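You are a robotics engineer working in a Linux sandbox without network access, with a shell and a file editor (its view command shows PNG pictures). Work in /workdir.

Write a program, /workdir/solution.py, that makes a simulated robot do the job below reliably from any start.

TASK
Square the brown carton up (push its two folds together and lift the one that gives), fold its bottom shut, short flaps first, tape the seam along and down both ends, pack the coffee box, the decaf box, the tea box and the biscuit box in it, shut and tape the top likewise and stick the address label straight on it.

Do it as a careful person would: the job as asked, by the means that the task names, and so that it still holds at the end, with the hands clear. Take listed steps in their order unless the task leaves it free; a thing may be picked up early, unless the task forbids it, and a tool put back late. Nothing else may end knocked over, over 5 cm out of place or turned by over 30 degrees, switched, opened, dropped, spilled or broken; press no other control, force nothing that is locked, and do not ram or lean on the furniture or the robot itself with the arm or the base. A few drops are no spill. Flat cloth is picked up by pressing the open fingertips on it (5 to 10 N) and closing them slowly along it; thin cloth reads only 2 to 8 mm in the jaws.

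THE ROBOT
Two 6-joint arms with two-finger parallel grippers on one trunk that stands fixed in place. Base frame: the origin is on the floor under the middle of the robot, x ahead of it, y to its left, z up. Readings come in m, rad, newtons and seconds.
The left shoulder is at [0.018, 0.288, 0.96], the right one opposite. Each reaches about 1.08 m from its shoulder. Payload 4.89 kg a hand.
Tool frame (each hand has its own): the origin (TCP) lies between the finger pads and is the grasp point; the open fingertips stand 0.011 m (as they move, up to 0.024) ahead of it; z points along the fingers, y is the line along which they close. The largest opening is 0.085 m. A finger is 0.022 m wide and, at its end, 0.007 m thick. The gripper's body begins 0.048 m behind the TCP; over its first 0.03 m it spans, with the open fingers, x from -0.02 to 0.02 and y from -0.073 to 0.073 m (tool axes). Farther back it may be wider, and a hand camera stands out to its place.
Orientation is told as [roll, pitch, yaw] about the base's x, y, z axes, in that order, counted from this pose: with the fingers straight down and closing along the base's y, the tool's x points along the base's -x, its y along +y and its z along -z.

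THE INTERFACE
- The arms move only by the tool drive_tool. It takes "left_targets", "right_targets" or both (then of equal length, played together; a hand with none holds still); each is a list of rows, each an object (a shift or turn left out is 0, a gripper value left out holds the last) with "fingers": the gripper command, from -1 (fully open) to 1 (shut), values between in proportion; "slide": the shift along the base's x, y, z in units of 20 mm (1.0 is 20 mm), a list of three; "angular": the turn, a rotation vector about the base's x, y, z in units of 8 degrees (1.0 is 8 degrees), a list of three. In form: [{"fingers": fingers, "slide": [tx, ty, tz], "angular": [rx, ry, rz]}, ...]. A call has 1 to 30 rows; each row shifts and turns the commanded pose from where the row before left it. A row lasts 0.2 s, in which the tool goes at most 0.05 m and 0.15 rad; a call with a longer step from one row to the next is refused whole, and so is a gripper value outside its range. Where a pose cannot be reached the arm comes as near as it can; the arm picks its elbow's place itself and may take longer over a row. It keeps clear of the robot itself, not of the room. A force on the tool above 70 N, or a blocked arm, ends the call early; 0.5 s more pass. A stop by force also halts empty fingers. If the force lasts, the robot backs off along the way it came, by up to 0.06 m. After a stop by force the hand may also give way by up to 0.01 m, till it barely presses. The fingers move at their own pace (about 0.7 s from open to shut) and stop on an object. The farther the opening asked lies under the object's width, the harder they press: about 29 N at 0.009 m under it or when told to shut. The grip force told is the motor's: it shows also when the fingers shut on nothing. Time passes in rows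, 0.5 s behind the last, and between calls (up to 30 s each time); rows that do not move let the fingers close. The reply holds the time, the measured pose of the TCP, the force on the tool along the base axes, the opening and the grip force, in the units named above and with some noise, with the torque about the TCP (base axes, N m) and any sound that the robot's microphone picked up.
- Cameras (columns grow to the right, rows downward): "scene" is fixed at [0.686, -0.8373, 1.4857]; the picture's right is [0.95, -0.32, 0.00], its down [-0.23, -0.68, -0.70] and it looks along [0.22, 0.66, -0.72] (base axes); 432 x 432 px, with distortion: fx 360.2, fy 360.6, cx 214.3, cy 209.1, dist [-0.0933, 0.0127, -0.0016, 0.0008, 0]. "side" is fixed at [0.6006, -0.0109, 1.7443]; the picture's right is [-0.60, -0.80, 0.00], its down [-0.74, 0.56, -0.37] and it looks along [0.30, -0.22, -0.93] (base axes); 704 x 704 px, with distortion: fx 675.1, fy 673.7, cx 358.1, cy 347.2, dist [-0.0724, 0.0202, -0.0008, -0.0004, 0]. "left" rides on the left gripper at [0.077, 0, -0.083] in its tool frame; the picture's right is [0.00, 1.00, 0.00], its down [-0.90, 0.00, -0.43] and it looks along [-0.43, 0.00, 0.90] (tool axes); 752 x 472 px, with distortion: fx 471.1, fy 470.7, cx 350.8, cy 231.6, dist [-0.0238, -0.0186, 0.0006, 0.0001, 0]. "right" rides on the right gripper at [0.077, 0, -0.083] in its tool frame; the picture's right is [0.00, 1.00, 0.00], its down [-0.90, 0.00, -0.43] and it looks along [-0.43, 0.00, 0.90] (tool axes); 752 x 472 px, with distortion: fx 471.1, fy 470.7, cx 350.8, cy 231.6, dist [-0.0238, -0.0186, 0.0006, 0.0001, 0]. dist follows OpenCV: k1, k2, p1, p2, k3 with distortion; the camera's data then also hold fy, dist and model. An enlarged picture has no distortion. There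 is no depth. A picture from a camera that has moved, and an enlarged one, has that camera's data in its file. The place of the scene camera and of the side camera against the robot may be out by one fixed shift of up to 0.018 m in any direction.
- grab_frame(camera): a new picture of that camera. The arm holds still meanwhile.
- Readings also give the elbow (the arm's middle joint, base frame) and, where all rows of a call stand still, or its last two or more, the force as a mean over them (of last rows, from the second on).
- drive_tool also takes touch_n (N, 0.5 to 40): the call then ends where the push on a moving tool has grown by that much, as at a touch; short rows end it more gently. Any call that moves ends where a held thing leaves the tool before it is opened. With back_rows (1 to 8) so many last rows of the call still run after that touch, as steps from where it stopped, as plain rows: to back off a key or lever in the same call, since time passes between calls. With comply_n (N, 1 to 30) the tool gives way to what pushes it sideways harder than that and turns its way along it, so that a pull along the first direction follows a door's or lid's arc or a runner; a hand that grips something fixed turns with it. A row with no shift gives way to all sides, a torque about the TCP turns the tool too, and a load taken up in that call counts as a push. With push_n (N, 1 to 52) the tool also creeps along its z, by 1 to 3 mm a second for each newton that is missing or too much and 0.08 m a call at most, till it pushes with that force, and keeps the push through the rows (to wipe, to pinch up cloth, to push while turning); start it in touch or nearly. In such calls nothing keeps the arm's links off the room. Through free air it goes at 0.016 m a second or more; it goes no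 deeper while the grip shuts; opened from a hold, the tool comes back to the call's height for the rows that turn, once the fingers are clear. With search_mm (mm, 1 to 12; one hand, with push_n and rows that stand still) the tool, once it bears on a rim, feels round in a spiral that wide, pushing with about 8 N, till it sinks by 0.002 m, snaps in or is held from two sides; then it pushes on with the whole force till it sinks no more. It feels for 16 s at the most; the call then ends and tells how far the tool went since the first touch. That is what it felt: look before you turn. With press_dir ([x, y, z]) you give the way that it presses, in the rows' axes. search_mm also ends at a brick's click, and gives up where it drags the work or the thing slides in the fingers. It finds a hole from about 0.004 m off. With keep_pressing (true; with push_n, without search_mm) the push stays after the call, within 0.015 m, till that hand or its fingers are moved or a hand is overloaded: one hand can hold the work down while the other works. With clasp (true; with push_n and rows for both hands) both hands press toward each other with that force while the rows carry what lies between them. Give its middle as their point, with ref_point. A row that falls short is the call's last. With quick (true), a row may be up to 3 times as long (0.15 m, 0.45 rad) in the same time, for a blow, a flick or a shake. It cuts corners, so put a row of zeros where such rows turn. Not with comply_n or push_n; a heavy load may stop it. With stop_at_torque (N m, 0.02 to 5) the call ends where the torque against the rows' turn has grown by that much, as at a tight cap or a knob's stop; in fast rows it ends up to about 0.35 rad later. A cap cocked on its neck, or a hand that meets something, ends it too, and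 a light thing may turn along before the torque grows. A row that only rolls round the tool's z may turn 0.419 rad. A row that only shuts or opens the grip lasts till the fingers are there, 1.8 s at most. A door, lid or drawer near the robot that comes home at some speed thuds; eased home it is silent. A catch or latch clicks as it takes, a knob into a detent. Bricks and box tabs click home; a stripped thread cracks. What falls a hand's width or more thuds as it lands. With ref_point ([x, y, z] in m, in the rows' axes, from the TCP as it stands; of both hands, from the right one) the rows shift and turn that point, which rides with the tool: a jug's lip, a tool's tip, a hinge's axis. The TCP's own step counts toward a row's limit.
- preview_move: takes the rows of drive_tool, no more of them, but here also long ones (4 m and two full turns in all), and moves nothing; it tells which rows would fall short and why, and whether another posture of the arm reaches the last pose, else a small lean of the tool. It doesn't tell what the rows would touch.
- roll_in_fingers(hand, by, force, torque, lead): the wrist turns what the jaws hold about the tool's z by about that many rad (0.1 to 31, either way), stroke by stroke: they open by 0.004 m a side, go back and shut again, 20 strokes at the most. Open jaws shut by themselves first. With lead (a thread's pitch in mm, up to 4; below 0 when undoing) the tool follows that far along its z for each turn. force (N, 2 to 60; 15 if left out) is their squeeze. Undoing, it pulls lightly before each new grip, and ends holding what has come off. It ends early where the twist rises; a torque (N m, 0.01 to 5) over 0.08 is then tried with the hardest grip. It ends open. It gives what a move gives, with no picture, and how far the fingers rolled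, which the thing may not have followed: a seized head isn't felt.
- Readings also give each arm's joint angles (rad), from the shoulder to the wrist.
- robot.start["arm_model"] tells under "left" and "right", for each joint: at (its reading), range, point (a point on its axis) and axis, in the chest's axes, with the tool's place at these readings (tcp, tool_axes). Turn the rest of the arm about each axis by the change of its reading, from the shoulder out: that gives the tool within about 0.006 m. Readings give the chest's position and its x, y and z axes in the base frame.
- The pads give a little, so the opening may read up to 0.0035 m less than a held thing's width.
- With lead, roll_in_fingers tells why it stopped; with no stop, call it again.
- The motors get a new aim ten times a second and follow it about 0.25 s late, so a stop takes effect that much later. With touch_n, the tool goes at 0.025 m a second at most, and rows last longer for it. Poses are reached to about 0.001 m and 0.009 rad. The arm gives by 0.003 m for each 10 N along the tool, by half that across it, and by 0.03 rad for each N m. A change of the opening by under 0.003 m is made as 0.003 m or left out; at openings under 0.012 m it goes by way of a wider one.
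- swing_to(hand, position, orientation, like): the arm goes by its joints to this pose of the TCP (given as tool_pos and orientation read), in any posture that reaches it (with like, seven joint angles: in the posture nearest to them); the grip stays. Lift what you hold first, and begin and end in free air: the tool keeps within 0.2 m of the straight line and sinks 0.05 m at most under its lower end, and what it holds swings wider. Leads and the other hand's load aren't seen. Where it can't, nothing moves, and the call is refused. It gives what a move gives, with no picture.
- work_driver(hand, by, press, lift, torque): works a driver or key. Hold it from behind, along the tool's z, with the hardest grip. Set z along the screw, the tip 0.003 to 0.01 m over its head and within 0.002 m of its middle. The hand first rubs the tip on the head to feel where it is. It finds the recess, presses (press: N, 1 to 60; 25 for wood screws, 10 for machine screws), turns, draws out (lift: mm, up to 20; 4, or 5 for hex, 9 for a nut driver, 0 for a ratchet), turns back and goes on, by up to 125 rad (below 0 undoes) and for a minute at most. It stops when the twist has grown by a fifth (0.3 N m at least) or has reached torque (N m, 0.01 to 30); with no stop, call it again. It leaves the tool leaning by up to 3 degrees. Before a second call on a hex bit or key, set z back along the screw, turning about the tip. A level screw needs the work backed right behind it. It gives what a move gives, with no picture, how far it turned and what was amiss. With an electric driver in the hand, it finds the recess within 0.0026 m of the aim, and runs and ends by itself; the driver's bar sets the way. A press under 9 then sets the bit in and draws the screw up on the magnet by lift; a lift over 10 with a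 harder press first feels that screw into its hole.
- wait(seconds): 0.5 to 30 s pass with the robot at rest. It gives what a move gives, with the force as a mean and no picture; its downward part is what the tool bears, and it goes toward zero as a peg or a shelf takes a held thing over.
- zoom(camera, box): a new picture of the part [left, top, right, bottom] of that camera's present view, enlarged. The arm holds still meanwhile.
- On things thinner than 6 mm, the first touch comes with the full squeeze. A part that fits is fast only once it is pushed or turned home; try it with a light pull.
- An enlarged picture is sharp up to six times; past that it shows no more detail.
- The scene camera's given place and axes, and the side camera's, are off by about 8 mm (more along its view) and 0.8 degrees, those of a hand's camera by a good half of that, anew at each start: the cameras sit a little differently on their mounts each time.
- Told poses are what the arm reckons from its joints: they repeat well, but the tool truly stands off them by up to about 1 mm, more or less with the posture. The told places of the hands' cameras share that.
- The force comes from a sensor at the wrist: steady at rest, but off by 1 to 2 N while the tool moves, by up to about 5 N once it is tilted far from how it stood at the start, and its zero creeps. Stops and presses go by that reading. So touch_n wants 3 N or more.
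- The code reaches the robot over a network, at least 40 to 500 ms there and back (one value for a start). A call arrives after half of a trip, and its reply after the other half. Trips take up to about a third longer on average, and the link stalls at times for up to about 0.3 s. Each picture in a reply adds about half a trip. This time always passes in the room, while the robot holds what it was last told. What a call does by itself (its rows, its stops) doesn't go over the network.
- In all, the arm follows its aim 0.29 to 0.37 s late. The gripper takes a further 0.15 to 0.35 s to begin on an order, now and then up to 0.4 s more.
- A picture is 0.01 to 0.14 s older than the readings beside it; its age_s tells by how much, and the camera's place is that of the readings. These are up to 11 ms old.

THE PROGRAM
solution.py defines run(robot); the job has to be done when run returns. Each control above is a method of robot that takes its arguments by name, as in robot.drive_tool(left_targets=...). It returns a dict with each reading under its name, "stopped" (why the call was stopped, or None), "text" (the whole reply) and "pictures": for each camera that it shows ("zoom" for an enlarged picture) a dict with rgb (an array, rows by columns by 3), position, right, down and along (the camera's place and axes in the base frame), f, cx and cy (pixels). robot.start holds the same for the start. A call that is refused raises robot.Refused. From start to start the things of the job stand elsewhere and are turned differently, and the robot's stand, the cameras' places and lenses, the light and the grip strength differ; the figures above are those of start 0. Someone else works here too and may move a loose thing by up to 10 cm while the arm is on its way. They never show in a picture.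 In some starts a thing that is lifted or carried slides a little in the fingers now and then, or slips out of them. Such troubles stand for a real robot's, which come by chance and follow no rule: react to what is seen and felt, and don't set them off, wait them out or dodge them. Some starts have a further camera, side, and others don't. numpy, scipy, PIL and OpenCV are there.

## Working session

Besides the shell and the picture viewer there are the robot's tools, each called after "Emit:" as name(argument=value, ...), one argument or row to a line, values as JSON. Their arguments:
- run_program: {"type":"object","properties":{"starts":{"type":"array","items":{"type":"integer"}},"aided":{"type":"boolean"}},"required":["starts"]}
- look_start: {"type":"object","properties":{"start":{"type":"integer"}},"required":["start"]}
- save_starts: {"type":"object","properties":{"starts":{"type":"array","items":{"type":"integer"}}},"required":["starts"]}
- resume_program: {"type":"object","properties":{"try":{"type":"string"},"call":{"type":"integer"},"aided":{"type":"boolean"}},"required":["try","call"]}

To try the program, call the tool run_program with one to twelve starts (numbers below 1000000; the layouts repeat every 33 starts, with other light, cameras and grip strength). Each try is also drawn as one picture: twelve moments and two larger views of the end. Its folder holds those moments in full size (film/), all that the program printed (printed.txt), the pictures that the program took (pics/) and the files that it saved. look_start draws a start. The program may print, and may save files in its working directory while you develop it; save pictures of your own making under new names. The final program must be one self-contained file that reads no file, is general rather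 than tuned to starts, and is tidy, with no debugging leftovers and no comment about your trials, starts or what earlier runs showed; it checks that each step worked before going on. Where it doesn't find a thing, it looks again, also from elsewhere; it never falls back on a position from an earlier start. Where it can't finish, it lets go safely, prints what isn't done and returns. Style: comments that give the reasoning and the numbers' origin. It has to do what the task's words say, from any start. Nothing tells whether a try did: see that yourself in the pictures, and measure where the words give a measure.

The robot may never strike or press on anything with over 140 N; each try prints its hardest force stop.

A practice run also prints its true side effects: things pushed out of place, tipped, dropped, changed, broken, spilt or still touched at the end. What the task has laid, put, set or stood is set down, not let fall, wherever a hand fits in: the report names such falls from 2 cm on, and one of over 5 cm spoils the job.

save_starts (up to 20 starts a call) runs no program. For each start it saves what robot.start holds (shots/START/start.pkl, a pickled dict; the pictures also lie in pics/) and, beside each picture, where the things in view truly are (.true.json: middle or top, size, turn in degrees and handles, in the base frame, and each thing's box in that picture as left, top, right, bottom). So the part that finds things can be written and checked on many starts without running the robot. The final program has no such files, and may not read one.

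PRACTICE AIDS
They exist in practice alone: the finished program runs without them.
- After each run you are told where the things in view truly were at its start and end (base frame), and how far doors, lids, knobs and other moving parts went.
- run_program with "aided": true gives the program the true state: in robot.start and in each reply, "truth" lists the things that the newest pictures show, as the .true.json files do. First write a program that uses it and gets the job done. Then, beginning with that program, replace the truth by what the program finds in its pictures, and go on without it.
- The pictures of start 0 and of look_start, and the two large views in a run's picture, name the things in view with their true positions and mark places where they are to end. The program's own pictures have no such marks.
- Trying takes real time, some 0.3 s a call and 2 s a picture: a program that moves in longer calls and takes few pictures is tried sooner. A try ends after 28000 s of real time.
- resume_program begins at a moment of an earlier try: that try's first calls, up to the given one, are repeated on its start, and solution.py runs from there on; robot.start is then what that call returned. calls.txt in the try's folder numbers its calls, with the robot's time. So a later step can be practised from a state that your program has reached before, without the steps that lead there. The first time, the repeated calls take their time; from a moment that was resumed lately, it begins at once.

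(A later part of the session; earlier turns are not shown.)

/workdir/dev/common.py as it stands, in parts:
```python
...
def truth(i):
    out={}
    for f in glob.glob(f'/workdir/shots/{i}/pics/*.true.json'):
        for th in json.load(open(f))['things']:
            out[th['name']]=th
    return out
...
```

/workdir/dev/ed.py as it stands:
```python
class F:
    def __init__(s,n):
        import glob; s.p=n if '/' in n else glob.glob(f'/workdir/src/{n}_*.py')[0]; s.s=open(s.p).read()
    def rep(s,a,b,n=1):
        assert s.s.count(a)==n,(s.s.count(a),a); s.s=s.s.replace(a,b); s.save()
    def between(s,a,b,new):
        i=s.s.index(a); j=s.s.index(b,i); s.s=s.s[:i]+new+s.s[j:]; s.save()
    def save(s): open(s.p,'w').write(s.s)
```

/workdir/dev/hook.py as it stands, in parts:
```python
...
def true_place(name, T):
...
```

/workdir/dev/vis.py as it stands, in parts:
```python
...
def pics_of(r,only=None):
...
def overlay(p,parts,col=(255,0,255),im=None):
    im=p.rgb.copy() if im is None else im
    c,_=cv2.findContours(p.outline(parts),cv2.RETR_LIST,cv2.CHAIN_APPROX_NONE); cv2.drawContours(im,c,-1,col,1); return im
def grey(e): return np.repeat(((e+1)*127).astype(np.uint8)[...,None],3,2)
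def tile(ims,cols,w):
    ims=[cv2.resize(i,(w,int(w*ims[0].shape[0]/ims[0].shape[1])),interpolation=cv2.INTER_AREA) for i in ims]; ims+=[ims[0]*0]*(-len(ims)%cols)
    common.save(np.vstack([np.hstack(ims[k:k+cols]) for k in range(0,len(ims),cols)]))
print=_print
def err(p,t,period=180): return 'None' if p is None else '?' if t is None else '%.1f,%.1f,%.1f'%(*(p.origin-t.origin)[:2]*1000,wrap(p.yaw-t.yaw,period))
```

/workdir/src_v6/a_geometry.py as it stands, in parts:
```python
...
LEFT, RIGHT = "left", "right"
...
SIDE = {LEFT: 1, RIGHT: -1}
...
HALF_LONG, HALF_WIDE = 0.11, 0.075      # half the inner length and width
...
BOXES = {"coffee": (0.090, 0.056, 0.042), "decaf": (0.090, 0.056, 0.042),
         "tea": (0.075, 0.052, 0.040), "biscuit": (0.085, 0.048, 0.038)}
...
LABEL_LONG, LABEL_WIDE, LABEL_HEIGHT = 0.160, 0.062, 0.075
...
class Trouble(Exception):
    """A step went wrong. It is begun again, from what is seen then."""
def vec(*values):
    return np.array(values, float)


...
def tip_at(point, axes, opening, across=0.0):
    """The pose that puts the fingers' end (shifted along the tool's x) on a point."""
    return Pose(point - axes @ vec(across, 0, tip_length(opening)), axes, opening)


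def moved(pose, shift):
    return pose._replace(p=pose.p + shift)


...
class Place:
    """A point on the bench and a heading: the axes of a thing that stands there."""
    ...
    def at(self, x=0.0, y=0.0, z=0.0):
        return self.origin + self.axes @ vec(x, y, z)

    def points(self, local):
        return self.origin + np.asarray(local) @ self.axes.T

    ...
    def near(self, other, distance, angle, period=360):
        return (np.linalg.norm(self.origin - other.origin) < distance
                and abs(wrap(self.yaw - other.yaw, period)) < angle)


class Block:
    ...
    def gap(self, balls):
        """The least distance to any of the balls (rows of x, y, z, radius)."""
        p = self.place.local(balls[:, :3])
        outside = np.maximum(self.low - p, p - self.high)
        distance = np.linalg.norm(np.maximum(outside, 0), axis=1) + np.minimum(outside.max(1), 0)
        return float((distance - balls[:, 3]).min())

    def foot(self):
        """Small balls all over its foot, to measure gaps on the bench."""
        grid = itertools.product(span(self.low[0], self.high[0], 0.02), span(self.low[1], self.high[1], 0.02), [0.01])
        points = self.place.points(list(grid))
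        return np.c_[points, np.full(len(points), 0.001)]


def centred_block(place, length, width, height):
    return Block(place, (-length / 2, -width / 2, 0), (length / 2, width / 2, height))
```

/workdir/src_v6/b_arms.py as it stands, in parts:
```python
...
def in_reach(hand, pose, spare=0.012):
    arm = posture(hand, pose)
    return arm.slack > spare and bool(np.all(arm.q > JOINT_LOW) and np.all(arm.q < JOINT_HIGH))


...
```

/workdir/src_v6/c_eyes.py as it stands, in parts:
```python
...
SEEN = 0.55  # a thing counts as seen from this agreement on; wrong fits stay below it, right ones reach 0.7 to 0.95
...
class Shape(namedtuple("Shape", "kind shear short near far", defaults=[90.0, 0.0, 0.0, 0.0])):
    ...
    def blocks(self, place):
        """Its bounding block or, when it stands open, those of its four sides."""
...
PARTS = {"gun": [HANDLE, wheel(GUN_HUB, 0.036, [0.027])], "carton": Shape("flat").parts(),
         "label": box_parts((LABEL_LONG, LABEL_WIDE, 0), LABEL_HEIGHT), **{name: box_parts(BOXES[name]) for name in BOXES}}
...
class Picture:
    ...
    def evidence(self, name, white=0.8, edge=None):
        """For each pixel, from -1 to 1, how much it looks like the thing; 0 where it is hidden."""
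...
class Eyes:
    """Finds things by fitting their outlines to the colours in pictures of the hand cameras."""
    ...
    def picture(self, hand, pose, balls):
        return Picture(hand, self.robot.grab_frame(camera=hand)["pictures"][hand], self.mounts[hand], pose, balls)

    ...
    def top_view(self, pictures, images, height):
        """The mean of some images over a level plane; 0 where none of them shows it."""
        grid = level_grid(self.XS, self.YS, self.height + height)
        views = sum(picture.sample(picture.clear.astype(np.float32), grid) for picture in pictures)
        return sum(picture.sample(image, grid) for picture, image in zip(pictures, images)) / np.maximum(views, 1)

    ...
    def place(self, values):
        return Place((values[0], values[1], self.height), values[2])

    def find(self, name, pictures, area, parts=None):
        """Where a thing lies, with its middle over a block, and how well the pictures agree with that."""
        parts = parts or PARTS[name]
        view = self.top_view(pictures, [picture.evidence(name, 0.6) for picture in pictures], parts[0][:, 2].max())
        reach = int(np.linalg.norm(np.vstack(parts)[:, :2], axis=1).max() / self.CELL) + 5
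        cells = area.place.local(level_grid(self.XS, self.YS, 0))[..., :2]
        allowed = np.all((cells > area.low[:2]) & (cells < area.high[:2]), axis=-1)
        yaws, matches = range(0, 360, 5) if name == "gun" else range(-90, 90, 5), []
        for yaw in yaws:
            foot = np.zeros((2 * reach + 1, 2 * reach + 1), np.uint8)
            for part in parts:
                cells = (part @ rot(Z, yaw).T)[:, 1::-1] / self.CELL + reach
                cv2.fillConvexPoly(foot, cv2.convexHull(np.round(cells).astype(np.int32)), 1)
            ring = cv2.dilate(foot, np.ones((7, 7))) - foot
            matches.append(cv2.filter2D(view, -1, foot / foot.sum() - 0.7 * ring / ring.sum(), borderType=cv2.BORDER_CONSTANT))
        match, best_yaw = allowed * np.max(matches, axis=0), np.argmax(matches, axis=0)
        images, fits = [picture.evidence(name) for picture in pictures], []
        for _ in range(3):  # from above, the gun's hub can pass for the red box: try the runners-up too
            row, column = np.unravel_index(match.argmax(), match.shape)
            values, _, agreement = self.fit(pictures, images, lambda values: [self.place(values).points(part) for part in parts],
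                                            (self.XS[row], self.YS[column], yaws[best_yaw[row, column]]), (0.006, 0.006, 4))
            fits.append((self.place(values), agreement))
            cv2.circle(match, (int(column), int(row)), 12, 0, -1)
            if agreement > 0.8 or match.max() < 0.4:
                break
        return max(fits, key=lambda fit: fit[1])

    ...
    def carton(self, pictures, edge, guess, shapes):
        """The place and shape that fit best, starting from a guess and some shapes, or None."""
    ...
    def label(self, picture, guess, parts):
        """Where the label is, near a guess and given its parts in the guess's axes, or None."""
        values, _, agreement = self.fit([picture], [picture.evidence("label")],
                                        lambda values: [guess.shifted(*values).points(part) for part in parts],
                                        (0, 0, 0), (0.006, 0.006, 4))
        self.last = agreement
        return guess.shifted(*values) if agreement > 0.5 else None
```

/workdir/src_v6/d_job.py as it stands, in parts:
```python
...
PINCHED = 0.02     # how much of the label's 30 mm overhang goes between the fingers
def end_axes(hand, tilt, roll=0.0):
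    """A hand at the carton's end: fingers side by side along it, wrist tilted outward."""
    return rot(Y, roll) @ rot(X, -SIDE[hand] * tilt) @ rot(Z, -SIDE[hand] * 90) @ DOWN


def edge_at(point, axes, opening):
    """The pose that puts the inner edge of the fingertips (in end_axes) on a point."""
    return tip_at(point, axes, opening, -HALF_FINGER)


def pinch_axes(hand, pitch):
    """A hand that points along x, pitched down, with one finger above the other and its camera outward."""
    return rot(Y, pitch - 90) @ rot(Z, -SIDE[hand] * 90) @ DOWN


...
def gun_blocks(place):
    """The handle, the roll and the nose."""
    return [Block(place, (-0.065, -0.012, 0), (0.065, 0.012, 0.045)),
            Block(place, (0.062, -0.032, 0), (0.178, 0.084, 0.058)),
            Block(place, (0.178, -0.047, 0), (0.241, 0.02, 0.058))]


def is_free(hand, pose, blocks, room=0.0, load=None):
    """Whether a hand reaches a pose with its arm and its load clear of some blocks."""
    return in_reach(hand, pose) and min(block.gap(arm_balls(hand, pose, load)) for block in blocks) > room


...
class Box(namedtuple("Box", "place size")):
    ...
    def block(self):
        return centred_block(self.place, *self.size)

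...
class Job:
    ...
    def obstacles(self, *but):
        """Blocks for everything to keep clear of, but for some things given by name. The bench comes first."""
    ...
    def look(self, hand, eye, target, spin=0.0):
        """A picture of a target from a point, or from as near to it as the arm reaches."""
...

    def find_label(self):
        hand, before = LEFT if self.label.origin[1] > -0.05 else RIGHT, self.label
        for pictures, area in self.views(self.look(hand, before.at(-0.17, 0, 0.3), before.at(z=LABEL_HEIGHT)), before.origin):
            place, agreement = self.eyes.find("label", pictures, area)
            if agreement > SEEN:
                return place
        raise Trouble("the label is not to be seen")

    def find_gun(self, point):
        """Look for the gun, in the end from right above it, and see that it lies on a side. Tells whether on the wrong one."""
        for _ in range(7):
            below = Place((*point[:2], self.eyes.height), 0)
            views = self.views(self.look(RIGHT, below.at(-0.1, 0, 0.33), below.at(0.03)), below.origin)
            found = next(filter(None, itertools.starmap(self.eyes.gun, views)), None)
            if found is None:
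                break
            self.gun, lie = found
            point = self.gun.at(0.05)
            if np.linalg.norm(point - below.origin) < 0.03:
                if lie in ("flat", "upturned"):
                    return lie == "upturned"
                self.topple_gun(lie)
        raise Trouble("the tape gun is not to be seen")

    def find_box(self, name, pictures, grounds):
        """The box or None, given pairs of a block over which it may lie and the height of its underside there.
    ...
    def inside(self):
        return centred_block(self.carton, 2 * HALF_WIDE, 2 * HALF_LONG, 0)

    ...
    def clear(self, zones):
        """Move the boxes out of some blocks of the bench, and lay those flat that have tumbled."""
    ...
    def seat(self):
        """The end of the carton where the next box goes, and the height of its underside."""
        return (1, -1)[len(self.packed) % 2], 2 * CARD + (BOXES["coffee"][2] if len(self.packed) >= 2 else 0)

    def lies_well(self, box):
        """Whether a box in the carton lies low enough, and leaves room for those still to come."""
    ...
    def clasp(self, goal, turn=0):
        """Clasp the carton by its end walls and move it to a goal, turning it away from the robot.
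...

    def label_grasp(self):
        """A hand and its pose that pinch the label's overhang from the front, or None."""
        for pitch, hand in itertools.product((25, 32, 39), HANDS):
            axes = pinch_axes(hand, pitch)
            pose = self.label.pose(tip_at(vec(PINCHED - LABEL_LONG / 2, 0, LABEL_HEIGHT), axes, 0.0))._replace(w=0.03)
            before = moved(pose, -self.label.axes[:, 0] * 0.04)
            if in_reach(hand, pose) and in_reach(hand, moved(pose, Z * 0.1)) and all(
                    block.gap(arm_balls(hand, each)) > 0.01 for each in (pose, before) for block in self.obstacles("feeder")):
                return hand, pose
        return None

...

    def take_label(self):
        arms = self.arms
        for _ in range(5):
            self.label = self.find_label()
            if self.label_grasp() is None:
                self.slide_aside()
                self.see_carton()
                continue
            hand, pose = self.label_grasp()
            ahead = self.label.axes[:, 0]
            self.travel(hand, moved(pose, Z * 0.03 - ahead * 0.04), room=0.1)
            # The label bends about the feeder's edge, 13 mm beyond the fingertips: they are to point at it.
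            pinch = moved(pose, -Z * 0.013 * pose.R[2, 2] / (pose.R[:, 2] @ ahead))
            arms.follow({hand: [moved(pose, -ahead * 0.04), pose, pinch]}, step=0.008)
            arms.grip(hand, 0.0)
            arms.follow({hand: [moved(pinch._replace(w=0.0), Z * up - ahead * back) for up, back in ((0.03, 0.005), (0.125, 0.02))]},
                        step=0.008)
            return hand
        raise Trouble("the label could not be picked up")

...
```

```bash
cd /workdir && cat dev/sum; dev/sum 12 | cut -c1-260; sed -n '/=== step 7/,$p' runs/057_start117/log.txt | cut -c1-200 | head -50
```

```text
#!/bin/bash
# short account of the last N runs
for d in $(ls -d /workdir/runs/*/ | tail -${1:-1}); do echo "## $(basename $d)"; grep -E "^!!!|finished|taped|  label |Error|Traceback|thud|force limit|stopped in row.*(blocked|force on the tool is|above)" $d/log.txt | sed -E 's/ [LR]\[[^>]*>>/ >>/' | cut -c1-${W:-170} | head -${H:-25}; done
## 057_start105
[153] PIC left taped>look:1009
[155] PIC right taped>look:1009
   taped True [0.17 0.18 0.18 0.19 0.19 0.19 0.19 0.2  0.2  0.2  0.2  0.2  0.19 0.19]
[342] PIC left taped>look:1009
[344] PIC right taped>look:1009
   taped True [0.2  0.19 0.21 0.21 0.21 0.21 0.21 0.2  0.2  0.2  0.21 0.18 0.17 0.16]
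   label ('[-0 -1 0]', -0.2) 0.76 true ('[0 -8 138]', 0.1)
   label ('[-0 -1 0]', 0.0) 0.85 true ('[-0 1 105]', 0.1)
!!! All steps are done. 
=== finished at call 380 real 1108
## 057_start107
[146] PIC left taped>look:1009
[148] PIC right taped>look:1009
   taped True [0.24 0.24 0.24 0.25 0.25 0.25 0.24 0.25 0.24 0.24 0.24 0.19 0.19 0.19]
[330] PIC left taped>look:1009
[332] PIC right taped>look:1009
   taped True [0.24 0.24 0.24 0.24 0.25 0.25 0.24 0.25 0.24 0.24 0.24 0.2  0.19 0.18]
   label ('[2 4 0]', 0.5) 0.79 true ('[1 -4 138]', 0.4)
   label ('[-1 5 0]', -0.4) 0.85 true ('[-1 5 105]', -0.6)
!!! All steps are done. 
=== finished at call 368 real 1063
## 057_start114
[166] PIC left taped>look:1009
[168] PIC right taped>look:1009
   taped True [0.26 0.27 0.27 0.27 0.27 0.27 0.27 0.27 0.27 0.27 0.27 0.18 0.19 0.19]
!!! Could not pack the boxes: the right hand has lost what it carried. pack:1331>take_box:1191>follow:313>_send:414
[368] PIC left taped>look:1009
[370] PIC right taped>look:1009
   taped True [0.26 0.26 0.27 0.26 0.26 0.27 0.27 0.26 0.26 0.26 0.26 0.19 0.18 0.17]
   label ('[-1 -1 0]', -1.0) 0.56 true ('[-1 -9 138]', -1.1)
   label ('[-1 -1 0]', -0.1) 0.79 true ('[1 -0 105]', -0.1)
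!!! All steps are done. 
=== finished at call 405 real 1237
## 057_start117
[170] PIC left taped>look:1009
[172] PIC right taped>look:1009
   taped True [0.22 0.22 0.23 0.23 0.24 0.24 0.24 0.24 0.24 0.24 0.24 0.16 0.16 0.15]
[354] PIC left taped>look:1009
[356] PIC right taped>look:1009
   taped True [0.22 0.22 0.22 0.23 0.23 0.23 0.23 0.23 0.23 0.23 0.23 0.16 0.16 0.15]
!!! Could not stick the label on: the label cannot be reached. stick_label:1888>take_label:1863>slide_aside:1856
!!! Could not stick the label on: the label cannot be reached. stick_label:1888>take_label:1863>slide_aside:1856
   label ('[0 1 0]', 0.5) 0.77 true ('[1 -7 138]', 1.4)
   label ('[0 1 0]', 0.1) 0.85 true ('[1 1 105]', 0.4)
!!! All steps are done. 
=== finished at call 416 real 1281
## 057_start120
[164] PIC left taped>look:1009
[166] PIC right taped>look:1009
   taped True [0.2  0.2  0.2  0.2  0.21 0.21 0.21 0.21 0.21 0.21 0.21 0.19 0.18 0.18]
!!! Could not pack the boxes: the left hand has lost what it carried. pack:1331>take_box:1191>follow:313>_send:414
[371] PIC left taped>look:1009
[373] PIC right taped>look:1009
   taped True [0.21 0.21 0.21 0.21 0.22 0.22 0.22 0.22 0.22 0.22 0.22 0.19 0.19 0.18]
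   label ('[-1 -2 0]', 0.2) 0.75 true ('[-1 -9 138]', -0.1)
   label ('[0 -1 0]', -0.4) 0.85 true ('[0 0 105]', -0.1)
!!! All steps are done. 
=== finished at call 408 real 1320
## 057_start121
[149] PIC left taped>look:1009
[151] PIC right taped>look:1009
   taped True [0.25 0.25 0.25 0.25 0.26 0.26 0.25 0.25 0.26 0.25 0.25 0.21 0.21 0.2 ]
[322] PIC left taped>look:1009
[324] PIC right taped>look:1009
   taped True [0.25 0.25 0.25 0.25 0.25 0.25 0.25 0.25 0.25 0.25 0.25 0.2  0.19 0.19]
   label ('[0 0 0]', 0.0) 0.7 true ('[0 -9 138]', 0.6)
   label ('[-0 1 0]', 0.5) 0.82 true ('[-1 1 105]', 0.6)
!!! All steps are done. 
=== finished at call 360 real 1120
## 057_start123
[155] PIC left taped>look:1009
[157] PIC right taped>look:1009
   taped True [0.26 0.25 0.26 0.27 0.26 0.26 0.27 0.26 0.26 0.26 0.25 0.19 0.18 0.18]
[342] PIC left taped>look:1009
[344] PIC right taped>look:1009
   taped True [0.25 0.25 0.25 0.25 0.25 0.26 0.25 0.25 0.25 0.25 0.25 0.2  0.18 0.19]
   label ('[-2 10 0]', -0.5) 0.6 true ('[-2 -10 138]', -0.9)
   label ('[-1 -3 0]', -0.2) 0.83 true ('[0 -0 105]', 0.1)
!!! All steps are done. 
=== finished at call 379 real 1305
## 057_start125
[166] PIC left taped>look:1009
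[168] PIC right taped>look:1009
   taped True [0.21 0.23 0.23 0.23 0.23 0.23 0.24 0.24 0.23 0.24 0.23 0.2  0.19 0.19]
[360] PIC left taped>look:1009
[362] PIC right taped>look:1009
   taped True [0.22 0.23 0.23 0.23 0.23 0.23 0.24 0.23 0.22 0.23 0.22 0.2  0.2  0.19]
   label ('[-1 1 0]', 0.2) 0.8 true ('[-0 -7 138]', 0.1)
   label ('[-0 4 0]', 0.0) 0.89 true ('[1 2 105]', 0.1)
!!! All steps are done. 
=== finished at call 398 real 1127
## 057_start128
[187] PIC left taped>look:1009
[189] PIC right taped>look:1009
   taped True [0.18 0.18 0.18 0.18 0.18 0.18 0.18 0.18 0.18 0.18 0.18 0.19 0.19 0.19]
[360] PIC left taped>look:1009
[362] PIC right taped>look:1009
   taped True [0.18 0.18 0.18 0.18 0.19 0.19 0.19 0.19 0.18 0.18 0.18 0.19 0.19 0.18]
   label ('[-4 -5 0]', -1.0) 0.73 true ('[-3 -12 138]', -0.6)
   label ('[0 -5 0]', 0.2) 0.81 true ('[1 -3 105]', 0.4)
!!! All steps are done. 
=== finished at call 410 real 1332
## 057_start130
[152] PIC left taped>look:1009
[154] PIC right taped>look:1009
   taped True [0.24 0.24 0.25 0.25 0.25 0.25 0.25 0.25 0.25 0.25 0.25 0.17 0.16 0.16]
[329] PIC left taped>look:1009
[331] PIC right taped>look:1009
   taped True [0.24 0.24 0.25 0.25 0.25 0.25 0.25 0.25 0.25 0.25 0.25 0.18 0.17 0.17]
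   label ('[-1 -3 0]', -0.6) 0.73 true ('[-1 -10 138]', -0.4)
   label ('[0 -2 0]', 0.0) 0.85 true ('[-0 -1 105]', 0.6)
!!! All steps are done. 
=== finished at call 366 real 1082
## 057_start131
[167] PIC left taped>look:1009
[169] PIC right taped>look:1009
   taped True [0.2  0.2  0.2  0.2  0.2  0.2  0.2  0.2  0.2  0.2  0.2  0.19 0.18 0.18]
[349] PIC left taped>look:1009
[351] PIC right taped>look:1009
   taped True [0.21 0.21 0.21 0.21 0.21 0.21 0.21 0.21 0.2  0.2  0.2  0.19 0.19 0.18]
   label ('[-4 -5 0]', -3.8) 0.76 true ('[-3 -12 138]', -3.0)
   label ('[2 -4 0]', 2.0) 0.85 true ('[2 -3 105]', 2.0)
!!! All steps are done. 
=== finished at call 386 real 1151
## 057_start99
[173] PIC left taped>look:1009
[175] PIC right taped>look:1009
   taped True [0.22 0.22 0.23 0.23 0.23 0.23 0.23 0.24 0.23 0.23 0.23 0.21 0.21 0.2 ]
[343] PIC left taped>look:1009
[345] PIC right taped>look:1009
   taped True [0.23 0.23 0.23 0.24 0.24 0.24 0.24 0.24 0.24 0.23 0.23 0.2  0.2  0.18]
   label ('[-1 -0 0]', 0.4) 0.78 true ('[-1 -9 138]', -0.2)
   label ('[0 2 0]', -0.2) 0.85 true ('[-0 0 105]', -0.2)
!!! All steps are done. 
=== finished at call 395 real 1207
=== step 7 stick the label on at call 356 cpu 42 real 1083
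[357] t1035 look>travel:985 L[534 5 1121]e[-0 0 0]F[0 1 -1]w84.8
[358] PIC left see_carton>look:1009
[359] t1039 look>travel:985 R[534 -281 1120]e[-0 -1 -0]F[-1 1 -0]w85.2
[360] PIC right see_carton>look:1009
   carton (0.632 -0.137 19.9) -> (0.632 -0.137 19.2) upright [90 90 90 90] err -1,-1,0.2 0.94 kbf=90 ktf=90 kw=91 ftf=90 lbf=90 ltf=90 lw=89 rbf=90 rtf=90 rw=89
[361] t1043 look>travel:985 L[840 112 974]e[-0 -0 0]F[0 0 -0]w84.8
[362] PIC left find_label>look:1009
   find label (1.054 -0.031 -15.1) err 136,-140,-13.1 0.85 
!!! Could not stick the label on: the label cannot be reached. stick_label:1888>take_label:1863>slide_aside:1856
[363] t1048 recover>let_go:1950 L[835 112 1148]e[-0 -1 -0]F[1 1 -0]w84.8
[364] t1052 let_go>rest:990 L[480 419 1150]e[0 -1 0]F[0 -0 0]w84.8
[365] t1055 let_go>rest:990 R[480 -421 1150]e[0 -1 0]F[-1 1 -1]w85.2
[366] t1058 look>travel:985 L[535 284 1121]e[0 -1 1]F[0 0 0]w84.8
[367] PIC left see_carton>look:1009
[368] t1062 look>travel:985 R[534 0 1120]e[-1 -0 -0]F[-0 1 0]w85.2
[369] PIC right see_carton>look:1009
   carton (0.632 0.143 19.2) -> (0.630 -0.137 19.5) upright [90 90 90 90] err -3,-1,0.5 0.96 kbf=90 ktf=90 kw=91 fbf=90 ftf=90 lbf=90 ltf=90 lw=89 rtf=90 rw=89
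[370] t1068 look>travel:985 L[910 26 994]e[0 -1 0]F[0 1 -0]w84.8
[371] PIC left find_label>look:1009
   find label (1.081 -0.039 -9.5) err 163,-148,-7.5 0.57 
!!! Could not stick the label on: the label cannot be reached. stick_label:1888>take_label:1863>slide_aside:1856
[372] t1072 recover>let_go:1950 L[900 32 1166]e[-0 -0 -1]F[0 0 -1]w84.8
[373] t1077 let_go>rest:990 L[480 419 1149]e[0 -1 -1]F[1 1 0]w84.8
[374] t1081 let_go>rest:990 R[479 -421 1150]e[-1 -1 0]F[-1 0 -1]w85.2
[375] t1084 look>travel:985 L[533 284 1120]e[-0 -1 -0]F[1 1 0]w84.8
[376] PIC left see_carton>look:1009
[377] t1088 look>travel:985 R[532 0 1120]e[-1 -0 -0]F[-1 1 0]w85.2
[378] PIC right see_carton>look:1009
   carton (0.630 0.143 19.5) -> (0.630 -0.137 19.6) upright [90 90 90 90] err -3,-1,0.6 0.96 kbf=90 ktf=90 kw=91 fbf=90 ftf=90 lbf=90 ltf=90 lw=89 rtf=90 rw=89
[379] t1094 look>travel:985 L[933 7 993]e[-1 -1 -1]F[-0 0 0]w84.8
[380] PIC left find_label>look:1009
   find label (1.086 -0.040 -6.5) err 168,-149,-4.5 0.55 
[381] t1098 look>travel:985 L[634 149 1214]e[0 -1 -0]F[1 0 0]w84.8
[382] PIC left overview>look:1009
[383] t1102 look>travel:985 R[633 -421 1214]e[-0 -1 0]F[-1 1 0]w85.2
[384] PIC right overview>look:1009
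[385] t1105 look>travel:985 R[629 -468 1224]e[-0 -1 0]F[1 -0 -3]w85.2
[386] PIC right overview>look:1009
   find label (0.918 0.110 -2.5) err 0,1,-0.5 0.86 
[387] t1113 take_label>travel:985 L[813 109 865]e[0 -1 -0]F[1 1 1]w30.0
[388] t1114 take_label>travel:985 L[796 114 855]e[0 -1 -0]F[1 1 1]w30.0
[389] t1118 stick_labe>take_label:1871 L[837 113 830]e[1 -0 -1]F[1 2 0]w30.0
[390] t1119 take_label>grip:336 L[837 113 831]e[1 -0 -0]F[1 2 1]w0.4
[391] t1124 stick_labe>take_label:1873 L[816 114 956]e[0 0 -1]F[1 1 0]w0.4
[392] t1130 stick_labe>travel:985 L[571 -84 980]e[-1 1 -1]F[3 1 0]w0.4
[393] t1134 carry_out>stick_labe:1902 L[571 -83 911]e[-0 1 0]F[2 1 0]w0.4
[394] t1139 look>travel:985 L[571 -83 911]e[-0 1 0]F[2 1 0]w0.4 R[610 -192 1035]e[-0 -0 0]F[-1 1 -1]w85.2
[395] PIC right see_label>look:1009
   label ('[0 1 0]', 0.5) 0.77 true ('[1 -7 138]', 1.4)
```

```bash
cd /workdir && cat dev/vis.py; cat dev/ld.py; grep -n "find label" runs/057_start117/log.txt; ls runs/057_start117/pics | tail -30 | head -30
```

```text
"""Offline use of the program's vision on a run's pictures."""
import sys,glob,types,time; sys.path.insert(0,'/workdir/dev')
import common, pickle
src=''.join(open(f).read() for f in sorted(glob.glob('/workdir/src/[a-z]_*.py')))
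exec(compile(src+open('/workdir/dev/hook.py').read(),'src','exec'))
def pics_of(r,only=None):
    d=common.run(r); T=pickle.load(open(d+'/truths.pkl','rb')); files=[f for f in sorted(glob.glob(d+'/pics/*.png')) if not f.split('/')[-1].startswith('000')]
    out={}
    for (n,t),f in zip(T.items(),files):
        if t["cam"] not in HANDS or (only and not only(n,t)): continue
        try: st=pickle.loads(t['job'])
        except Exception:
            class U(pickle.Unpickler):
                def find_class(s,m,nm): return (lambda *a:a) and type('S',(),{'__new__':lambda c,*a:a}) if nm=='Shape' else super().find_class(m,nm)
            import io; st=U(io.BytesIO(t['job'])).load()
        A=st['arms']; h=OTHER[t['cam']]; balls=arm_balls(h,A['aim'][h])
        mount=st['eyes']['mounts'][t['cam']] if 'mounts' in st['eyes'] else np.zeros(6)
        p=Picture(t['cam'],common.loadpic(f),mount,A['aim'][t['cam']],balls); p.truth=t['truth']; p.where=t['where']; p.st=st; p.n=n; out[n]=p
    return out
def overlay(p,parts,col=(255,0,255),im=None):
    im=p.rgb.copy() if im is None else im
    c,_=cv2.findContours(p.outline(parts),cv2.RETR_LIST,cv2.CHAIN_APPROX_NONE); cv2.drawContours(im,c,-1,col,1); return im
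def grey(e): return np.repeat(((e+1)*127).astype(np.uint8)[...,None],3,2)
def tile(ims,cols,w):
    ims=[cv2.resize(i,(w,int(w*ims[0].shape[0]/ims[0].shape[1])),interpolation=cv2.INTER_AREA) for i in ims]; ims+=[ims[0]*0]*(-len(ims)%cols)
    common.save(np.vstack([np.hstack(ims[k:k+cols]) for k in range(0,len(ims),cols)]))
print=_print
def err(p,t,period=180): return 'None' if p is None else '?' if t is None else '%.1f,%.1f,%.1f'%(*(p.origin-t.origin)[:2]*1000,wrap(p.yaw-t.yaw,period))
import glob,pickle,sys,types,numpy as np
src=''.join(open(f).read() for f in sorted(glob.glob('/workdir/src/[a-z]_*.py')))
sol=sys.modules['sol']=types.ModuleType('sol'); exec(compile(src,'sol','exec'),sol.__dict__)
globals().update({k:v for k,v in vars(sol).items() if not k.startswith('__')})
np.set_printoptions(precision=3,suppress=True,linewidth=200)
Place.__repr__=lambda p: f'({p.origin[0]:.3f} {p.origin[1]:.3f} {p.yaw:.1f})'
def job_at(run,call):
    T=pickle.load(open(glob.glob(f'/workdir/runs/{run}*')[0]+'/truths.pkl','rb'))
    st=pickle.loads(T[call]['job']); j=Job.__new__(Job); j.arms=Arms.__new__(Arms); j.eyes=Eyes.__new__(Eyes)
    vars(j).update(st['job']); vars(j.arms).update(st['arms']); vars(j.eyes).update(st['eyes']); return j,T[call]['truth']
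22:   find label (0.918 0.109 -2.0) err 0,0,0.0 0.84 
458:   find label (1.054 -0.031 -15.1) err 136,-140,-13.1 0.85 
470:   find label (1.081 -0.039 -9.5) err 163,-148,-7.5 0.57 
482:   find label (1.086 -0.040 -6.5) err 168,-149,-4.5 0.55 
489:   find label (0.918 0.110 -2.5) err 0,1,-0.5 0.86 
407_right.json
407_right.png
409_left.json
409_left.png
411_right.json
411_right.png
413_left.json
413_left.png
418_left.json
418_left.png
420_right.json
420_right.png
422_left.json
422_left.png
428_left.json
428_left.png
430_right.json
430_right.png
432_left.json
432_left.png
434_left.json
434_left.png
436_right.json
436_right.png
438_right.json
438_right.png
448_right.json
448_right.png
466_right.json
466_right.png
```

```bash
cd /workdir && cat > /tmp/t1.py <<'EOF'
exec(open('/workdir/dev/vis.py').read())
P=pics_of('057_start117',only=lambda n,t:n==362)
p=P[362]; print(p.st['job']['label'])
parts=lambda pl:[pl.points(x) for x in PARTS['label']]
im=overlay(p,parts(Place((1.054,-0.031,0.74),-15.1))); im=overlay(p,parts(Place((0.918,0.109,0.74),-2)),(0,255,0),im)
tile([im,grey(p.evidence('label'))],2,700)
EOF
python3 /tmp/t1.py
```

```text
(0.918 0.109 -2.0)
```

View /workdir/m.png

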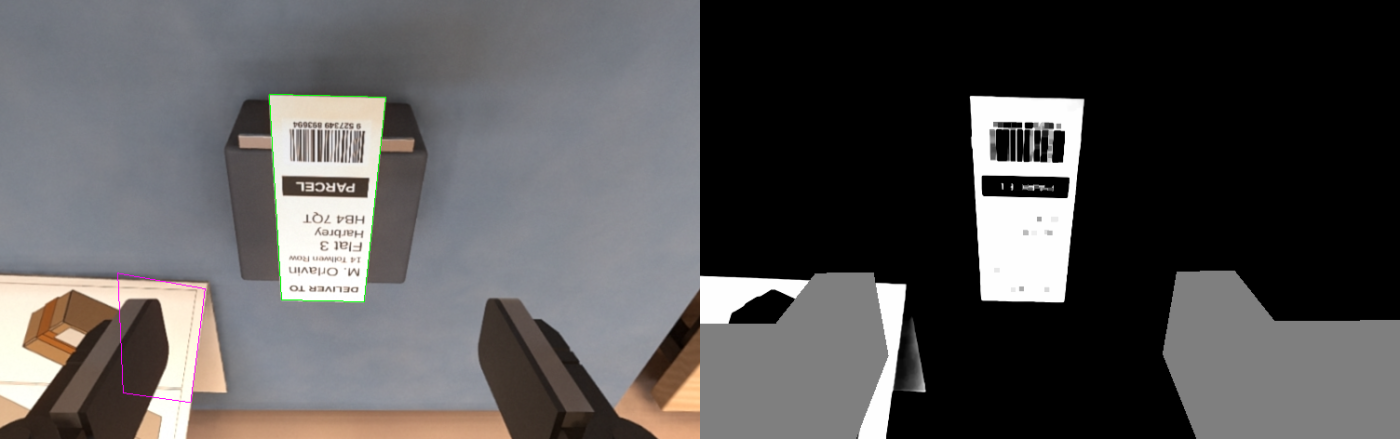

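```bash
cd /workdir && cat > /tmp/e1.py <<'EOF'
exec(open('/workdir/dev/ed.py').read())
c=F('c')
c.rep('''        view = self.top_view(pictures, [picture.evidence(name, 0.6) for picture in pictures], parts[0][:, 2].max())
''','''        view, shown = (self.top_view(pictures, images, parts[0][:, 2].max()) for images in (
            [picture.evidence(name, 0.6) for picture in pictures], [picture.clear.astype(np.float32) for picture in pictures]))
''')
c.rep('''            matches.append(cv2.filter2D(view, -1, foot / foot.sum() - 0.7 * ring / ring.sum(), borderType=cv2.BORDER_CONSTANT))
''','''            match, share = (cv2.filter2D(image, -1, kernel, borderType=cv2.BORDER_CONSTANT) for image, kernel in (
                (view, foot / foot.sum() - 0.7 * ring / ring.sum()), (shown, foot / foot.sum())))
            matches.append(match * (share > 0.65))  # any corner of the right colour fits an outline that is mostly hidden
''')
d=F('d')
d.between('    def find_label(self):','    def find_gun(','''    def find_label(self):
        """Look for the label, in the end from right above it."""
        for _ in range(3):
            hand, before = LEFT if self.label.origin[1] > -0.05 else RIGHT, self.label
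            views = self.views(self.look(hand, before.at(-0.17, 0, 0.3), before.at(z=LABEL_HEIGHT)), before.origin)
            fits = (self.eyes.find("label", pictures, area) for pictures, area in views)
            self.label = next((place for place, agreement in fits if agreement > SEEN), before)
            if self.label is before:
                break
            if self.label.near(before, 0.03, 15):
                return
        raise Trouble("the label is not to be seen")

''')
d.between('    def label_grasp(self):','    def take_label(','''    def label_grasp(self, carton):
        """A hand and its pose that pinch the label's overhang from the front with the carton at a place, or None."""
        around = self.obstacles("feeder", "carton") + self.shape.blocks(carton)
        for pitch, hand in itertools.product((25, 32, 39), HANDS):
            axes = pinch_axes(hand, pitch)
            pose = self.label.pose(tip_at(vec(PINCHED - LABEL_LONG / 2, 0, LABEL_HEIGHT), axes, 0.0))._replace(w=0.03)
            if in_reach(hand, moved(pose, Z * 0.1)) and all(is_free(hand, moved(pose, -self.label.axes[:, 0] * back), around, 0.01)
                                                            for back in (0, 0.04)):
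                return hand, pose
        return None

    def slide_aside(self):
        """Move the shut carton along the bench's edge until it no longer stands before the label."""
        for shift in sorted(np.arange(-0.24, 0.3, 0.02), key=abs):
            goal = Place(self.carton.origin + Y * shift, self.carton.yaw)
            fingers = centred_block(goal, 0.16, 0.4, 0.1).foot()
            if (self.label_grasp(goal) and min(block.gap(fingers) for block in gun_blocks(self.gun)) > 0
                    and all(in_reach(hand, goal.pose(edge_at(vec(0, SIDE[hand] * y, 0.08), end_axes(hand, 33, -38), 0.0)))
                            for hand in HANDS for y in (HALF_LONG, HALF_LONG + 0.055))):
                return self.clasp(goal)
        raise Trouble("the label cannot be reached")

''')
d.rep('''            self.label = self.find_label()
            if self.label_grasp() is None:
''','''            self.find_label()
            if self.label_grasp(self.carton) is None:
''')
d.rep("hand, pose = self.label_grasp()","hand, pose = self.label_grasp(self.carton)")
EOF
python3 /tmp/e1.py && cat > /tmp/t2.py <<'EOF'
# label and box finds on all close pictures of a batch
exec(open('/workdir/dev/vis.py').read())
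import os,time
for d in sorted(glob.glob('/workdir/runs/'+sys.argv[1]+'*')):
    r=os.path.basename(d); out=[]
    P=pics_of(r,only=lambda n,t:any(k in t['where'] for k in('find_label','take_box','put_in')))
    for n,p in P.items():
        j=Job.__new__(Job); j.eyes=Eyes.__new__(Eyes); vars(j).update(p.st['job']); vars(j.eyes).update(p.st['eyes'])
        if 'find_label' in p.where:
            pl,ag=j.eyes.find('label',[p],centred_block(Place(j.label.origin,0),0.3,0.3,0)); out.append(f'L{n}:{err(pl,true_place("label",p.truth))}/{ag:.2f}')
        elif 'put_in' in p.where:
            name=list(BOXES)[len(j.packed)]; b=j.find_box(name,[p],[(j.inside(),j.seat()[1])])
            out.append(f'P{n}:'+('None' if b is None else err(b.place,true_place(name,p.truth))+('T' if b.tumbled else '')+('' if j.lies_well(b) else 'BAD')))
        else:
            hp=p.st['arms']['aim'][p.hand]; tip=hp.p
            name=min(j.boxes,key=lambda k:np.linalg.norm((j.boxes[k].place.origin-tip)[:2])); be=j.boxes[name]
            b=j.find_box(name,[p],[(centred_block(be.place,0.25,0.25,0),be.place.origin[2]-j.eyes.height)])
            e='None' if b is None else err(b.place,true_place(name,p.truth))
            if b is None or b.tumbled or e=='?' or max(abs(float(x)) for x in e.split(','))>2.5: out.append(f'T{n}{name[0]}:'+e+('T' if b and b.tumbled else ''))
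    print(r,' '.join(out),flush=True)
EOF
timeout 550 python3 /tmp/t2.py 057
```

```text
057_start105 P202:-0.2,1.3,0.2 P236:3.5,-4.1,-0.1 P249:-1.4,2.0,-0.1 P262:2.5,-3.0,-0.8 L350:0.1,0.8,-0.4/0.83
057_start107 T21t:1.5,-2.6,2.0 P195:0.3,1.9,0.2 P208:0.8,-4.9,0.0 T210t:1.0,-2.7,0.0 T220t:2.8,-1.5,0.5 P231:-0.4,1.9,0.1 P246:0.0,-3.2,-0.8 L338:4.1,-2.0,-0.5/0.82
057_start114 P215:-0.6,0.8,-0.2 P250:1.4,-2.2,0.0 P262:-1.0,1.5,0.0 P286:None L376:-0.2,-0.6,0.0/0.83
057_start117 P219:0.0,-0.5,-0.2 P233:1.2,-2.3,-0.1 P246:-0.1,0.3,-0.2 P270:0.6,-2.2,-1.0 L362:1.3,-0.2,0.0/0.79 L371:162.8,-147.8,-7.5/0.57 L380:167.6,-149.0,-4.5/0.55
057_start120 P242:0.0,-0.1,0.2 P255:0.7,-1.1,-0.8 P278:-0.4,0.8,0.1 P291:0.0,0.0,-0.5 L379:-0.2,0.1,-0.5/0.86
057_start121 P198:-1.8,3.8,0.1 P212:0.2,-3.6,0.5 P226:-0.7,1.5,0.2 P239:-0.7,-2.4,-0.2 L330:0.6,0.0,0.2/0.84
057_start123 T21c:1.1,2.9,0.0 P204:0.7,1.1,0.5 P219:1.8,-0.4,0.2 T222t:1.3,2.9,-1.1 P243:0.4,1.3,0.0 P257:1.4,1.6,0.0 L350:-0.2,2.2,0.1/0.83
057_start125 T33d:0.8,-2.6,0.1 P214:-2.4,2.1,0.1 P229:1.4,-3.9,0.2 P242:-0.2,0.6,0.1 T246b:-2.9,-0.8,-0.6 P268:0.8,-3.1,0.6 L368:1.5,-0.4,0.2/0.88
057_start128 P238:0.4,-0.7,0.1 P254:1.4,-2.7,0.5 P267:-0.8,0.4,-0.1 P280:1.2,-0.4,-0.5 L368:-1.5,0.6,0.5/0.82 L380:-1.1,0.4,0.1/0.84
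057_start130 P201:-0.5,0.7,-0.1 P214:0.6,0.4,0.8 P237:-0.2,0.8,0.0 P250:1.6,0.6,-0.1 L337:0.2,1.4,-0.4/0.84
057_start131 P226:0.4,0.3,0.1 P239:0.6,-1.0,0.0 P252:-0.6,0.2,-0.2 P265:0.8,-0.2,-0.5 L357:-0.7,1.4,0.1/0.86
057_start99 P222:-0.4,2.5,0.5 P235:-1.0,-0.5,0.0 T238t:-0.9,3.6,0.0 P248:-1.4,4.3,0.2 P261:-0.6,-1.4,0.5 L351:1.1,1.8,-0.4/0.83 L365:1.1,1.8,-0.2/0.84
```

```bash
cd /workdir && sed -n '/^\[26[3-9]\]/,/^\[288\]/p' runs/057_start114/log.txt | cut -c1-170 | awk '!s[$0]++' | head -70; cat > /tmp/t1.py <<'EOF'
exec(open('/workdir/dev/vis.py').read())
P=pics_of('057_start114',only=lambda n,t:n==286)
p=P[286]
tile([p.rgb,grey(p.evidence('biscuit'))],2,600)
EOF
python3 /tmp/t1.py
```

```text
[263] t740 drag_box>travel:985 R[954 -103 842]e[0 -0 -0]F[-0 -0 0]w0.0
[264] t744 drag_box>feel:341 R[954 -103 803]e[0 -0 13]F[-1 0 2]w0.0 >> stopped in row 13 (right hand): the force on the tool change
[265] t745 move_box>drag_box:1270 R[954 -103 803]e[-0 0 3]F[-1 0 5]w0.0
[266] t747 move_box>drag_box:1271 R[888 -127 803]e[1 -0 3]F[2 2 5]w0.0
[267] t748 move_box>drag_box:1272 R[887 -126 840]e[-0 -0 -0]F[-1 0 -0]w0.0
[268] t753 travel>rest:990 R[480 -420 1149]e[-0 -0 -1]F[-0 1 -1]w0.0
[269] t758 look>travel:985 L[792 -20 1080]e[0 -1 -0]F[-0 -0 1]w85.3
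[270] PIC left views>look:1009
[271] t762 look>travel:985 R[827 -192 1072]e[0 0 -1]F[-0 -0 -1]w85.3
[272] PIC right views>look:1009
   find biscuit (0.887 -0.127 -83.4) err 0,1,0.6 0.79 [85 48 38]
   find biscuit (0.886 -0.126 -84.8) err -1,2,-0.8 0.78 [85 38 48]
   find biscuit (0.873 -0.123 26.0) err -14,5,-70.0 0.37 [48 38 85]
   find biscuit (0.670 -0.108 85.0) err -217,20,-11.0 -1.0 [85 48 45]
   find biscuit (0.674 -0.108 85.0) err -213,20,-11.0 -1.0 [85 38 55]
   find biscuit (0.676 -0.070 89.0) err -211,58,-7.0 -1.0 [48 38 92]
   find biscuit (0.674 -0.076 85.0) err -213,52,-11.0 -1.0 [85 48 87]
   find biscuit (0.678 -0.076 85.0) err -209,52,-11.0 -1.0 [85 38 97]
   find biscuit (0.682 -0.060 85.0) err -205,68,-11.0 -1.0 [48 38 134]
[273] t770 travel>rest:990 L[480 420 1150]e[0 -0 -0]F[1 0 0]w85.3
[274] t775 take_box>travel:985 R[889 -138 926]e[0 1 -1]F[0 1 -0]w85.3
[275] PIC right pack>take_box:1173
   find biscuit (0.886 -0.127 -84.2) err -1,1,-0.2 0.7 [85 48 38]
   find biscuit (0.882 -0.128 -85.0) err -5,0,-1.0 0.5 [85 38 48]
   find biscuit (0.888 -0.144 -83.6) err 1,-16,0.4 0.45 [48 38 85]
[276] t778 take_box>travel:985 R[887 -139 822]e[0 -0 -0]F[0 1 -1]w68.5
[277] t781 pack>take_box:1181 R[887 -139 776]e[1 -0 -1]F[0 0 -1]w68.5
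[278] t783 take>grip:336 R[887 -139 777]e[0 -0 -0]F[-0 0 -0]w46.7
[279] t785 pack>take_box:1191 R[887 -139 837]e[0 -0 -0]F[-1 1 -2]w46.7T[-13 -13 0]
[280] t792 put_in>travel:985 R[756 -195 982]e[-0 0 -0]F[0 1 -2]w46.7T[-11 2 1]
[281] t795 put_in>travel:985 R[683 -216 983]e[0 -0 0]F[-0 0 -2]w46.7T[-7 0 1]
[282] t801 pack>put_in:1313 R[683 -216 856]e[0 -0 -0]F[-0 1 -1]w46.7T[-13 -5 3]
[283] t804 set_down>feel:341 R[683 -216 825]e[0 0 15]F[-0 1 -1]w46.7T[-6 -6 1] >> stopped in row 11 (right hand): the force on the tool change
[284] t805 set_down>grip:336 R[683 -216 825]e[-0 -0 0]F[-0 0 -0]w60.5
[285] t808 pack>put_in:1317 R[682 -216 968]e[-0 -0 1]F[-0 0 -1]w60.5
[286] PIC right pack>put_in:1318
   find biscuit (0.687 -0.228 -71.0) err 0,-1,0.0 0.54 [85 48 87]
   find biscuit (0.692 -0.228 -72.5) err 5,-1,-1.5 0.36 [85 38 97]
   find biscuit (0.683 -0.216 -71.4) err -4,11,-0.4 0.36 [48 38 134]
=== step 6 shut and tape the top at call 286 cpu 47 real 790
[287] t813 look>travel:985 L[573 -38 1121]e[-0 -0 0]F[0 0 1]w85.3
[288] PIC left see_carton>look:1009
```

View /workdir/m.png

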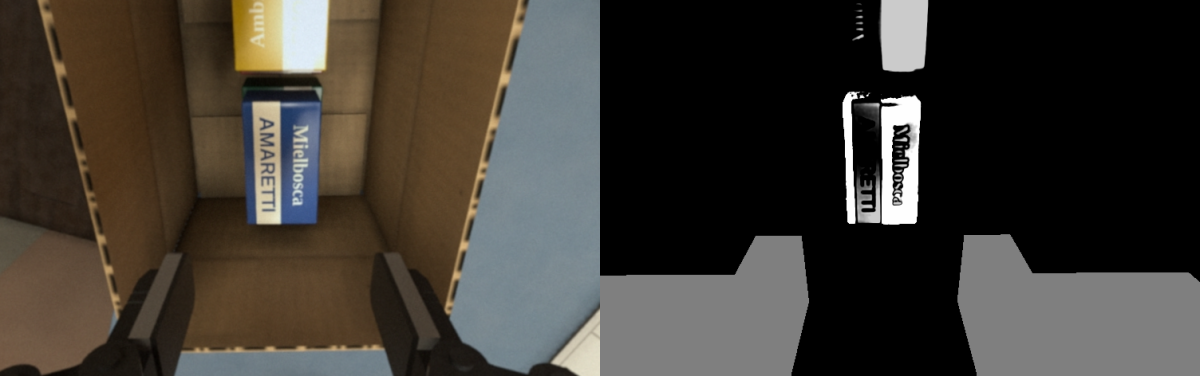

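```bash
cd /workdir && cat > /tmp/t1.py <<'EOF'
exec(open('/workdir/dev/vis.py').read())
P=pics_of('048_start46',only=lambda n,t:360<=n<=372)
for n,p in P.items(): print(n,p.where,p.truth.get('red tape gun',{}).get('centre'))
tile([p.rgb for p in P.values()][:4],2,600)
EOF
python3 /tmp/t1.py; grep -n '!!!' runs/048_start46/log.txt | head -8 | cut -c1-200
```

```text
360 overview>look:956 None
362 overview>look:956 None
364 take_gun>look:956 [1.177, -0.472, 0.824]
366 overview>look:956 [1.177, -0.472, 0.824]
368 overview>look:956 None
372 take_gun>look:956 [1.177, -0.472, 0.824]
237:!!! Could not pack the boxes: the left hand has lost what it carried. pack:1256>take_box:1112>follow:310>_send:411
419:!!! Could not shut and tape the top: the right hand has lost what it carried. <lambda>:1792>seal:1680>put_gun_back:1568>travel:932>follow:310>_send:411
440:!!! Could not recover: the tape gun is out of reach. take_gun:1555
451:!!! Could not recover: the tape gun is out of reach. take_gun:1555
462:!!! Could not recover: the tape gun is out of reach. take_gun:1555
510:!!! All steps are done. 
```

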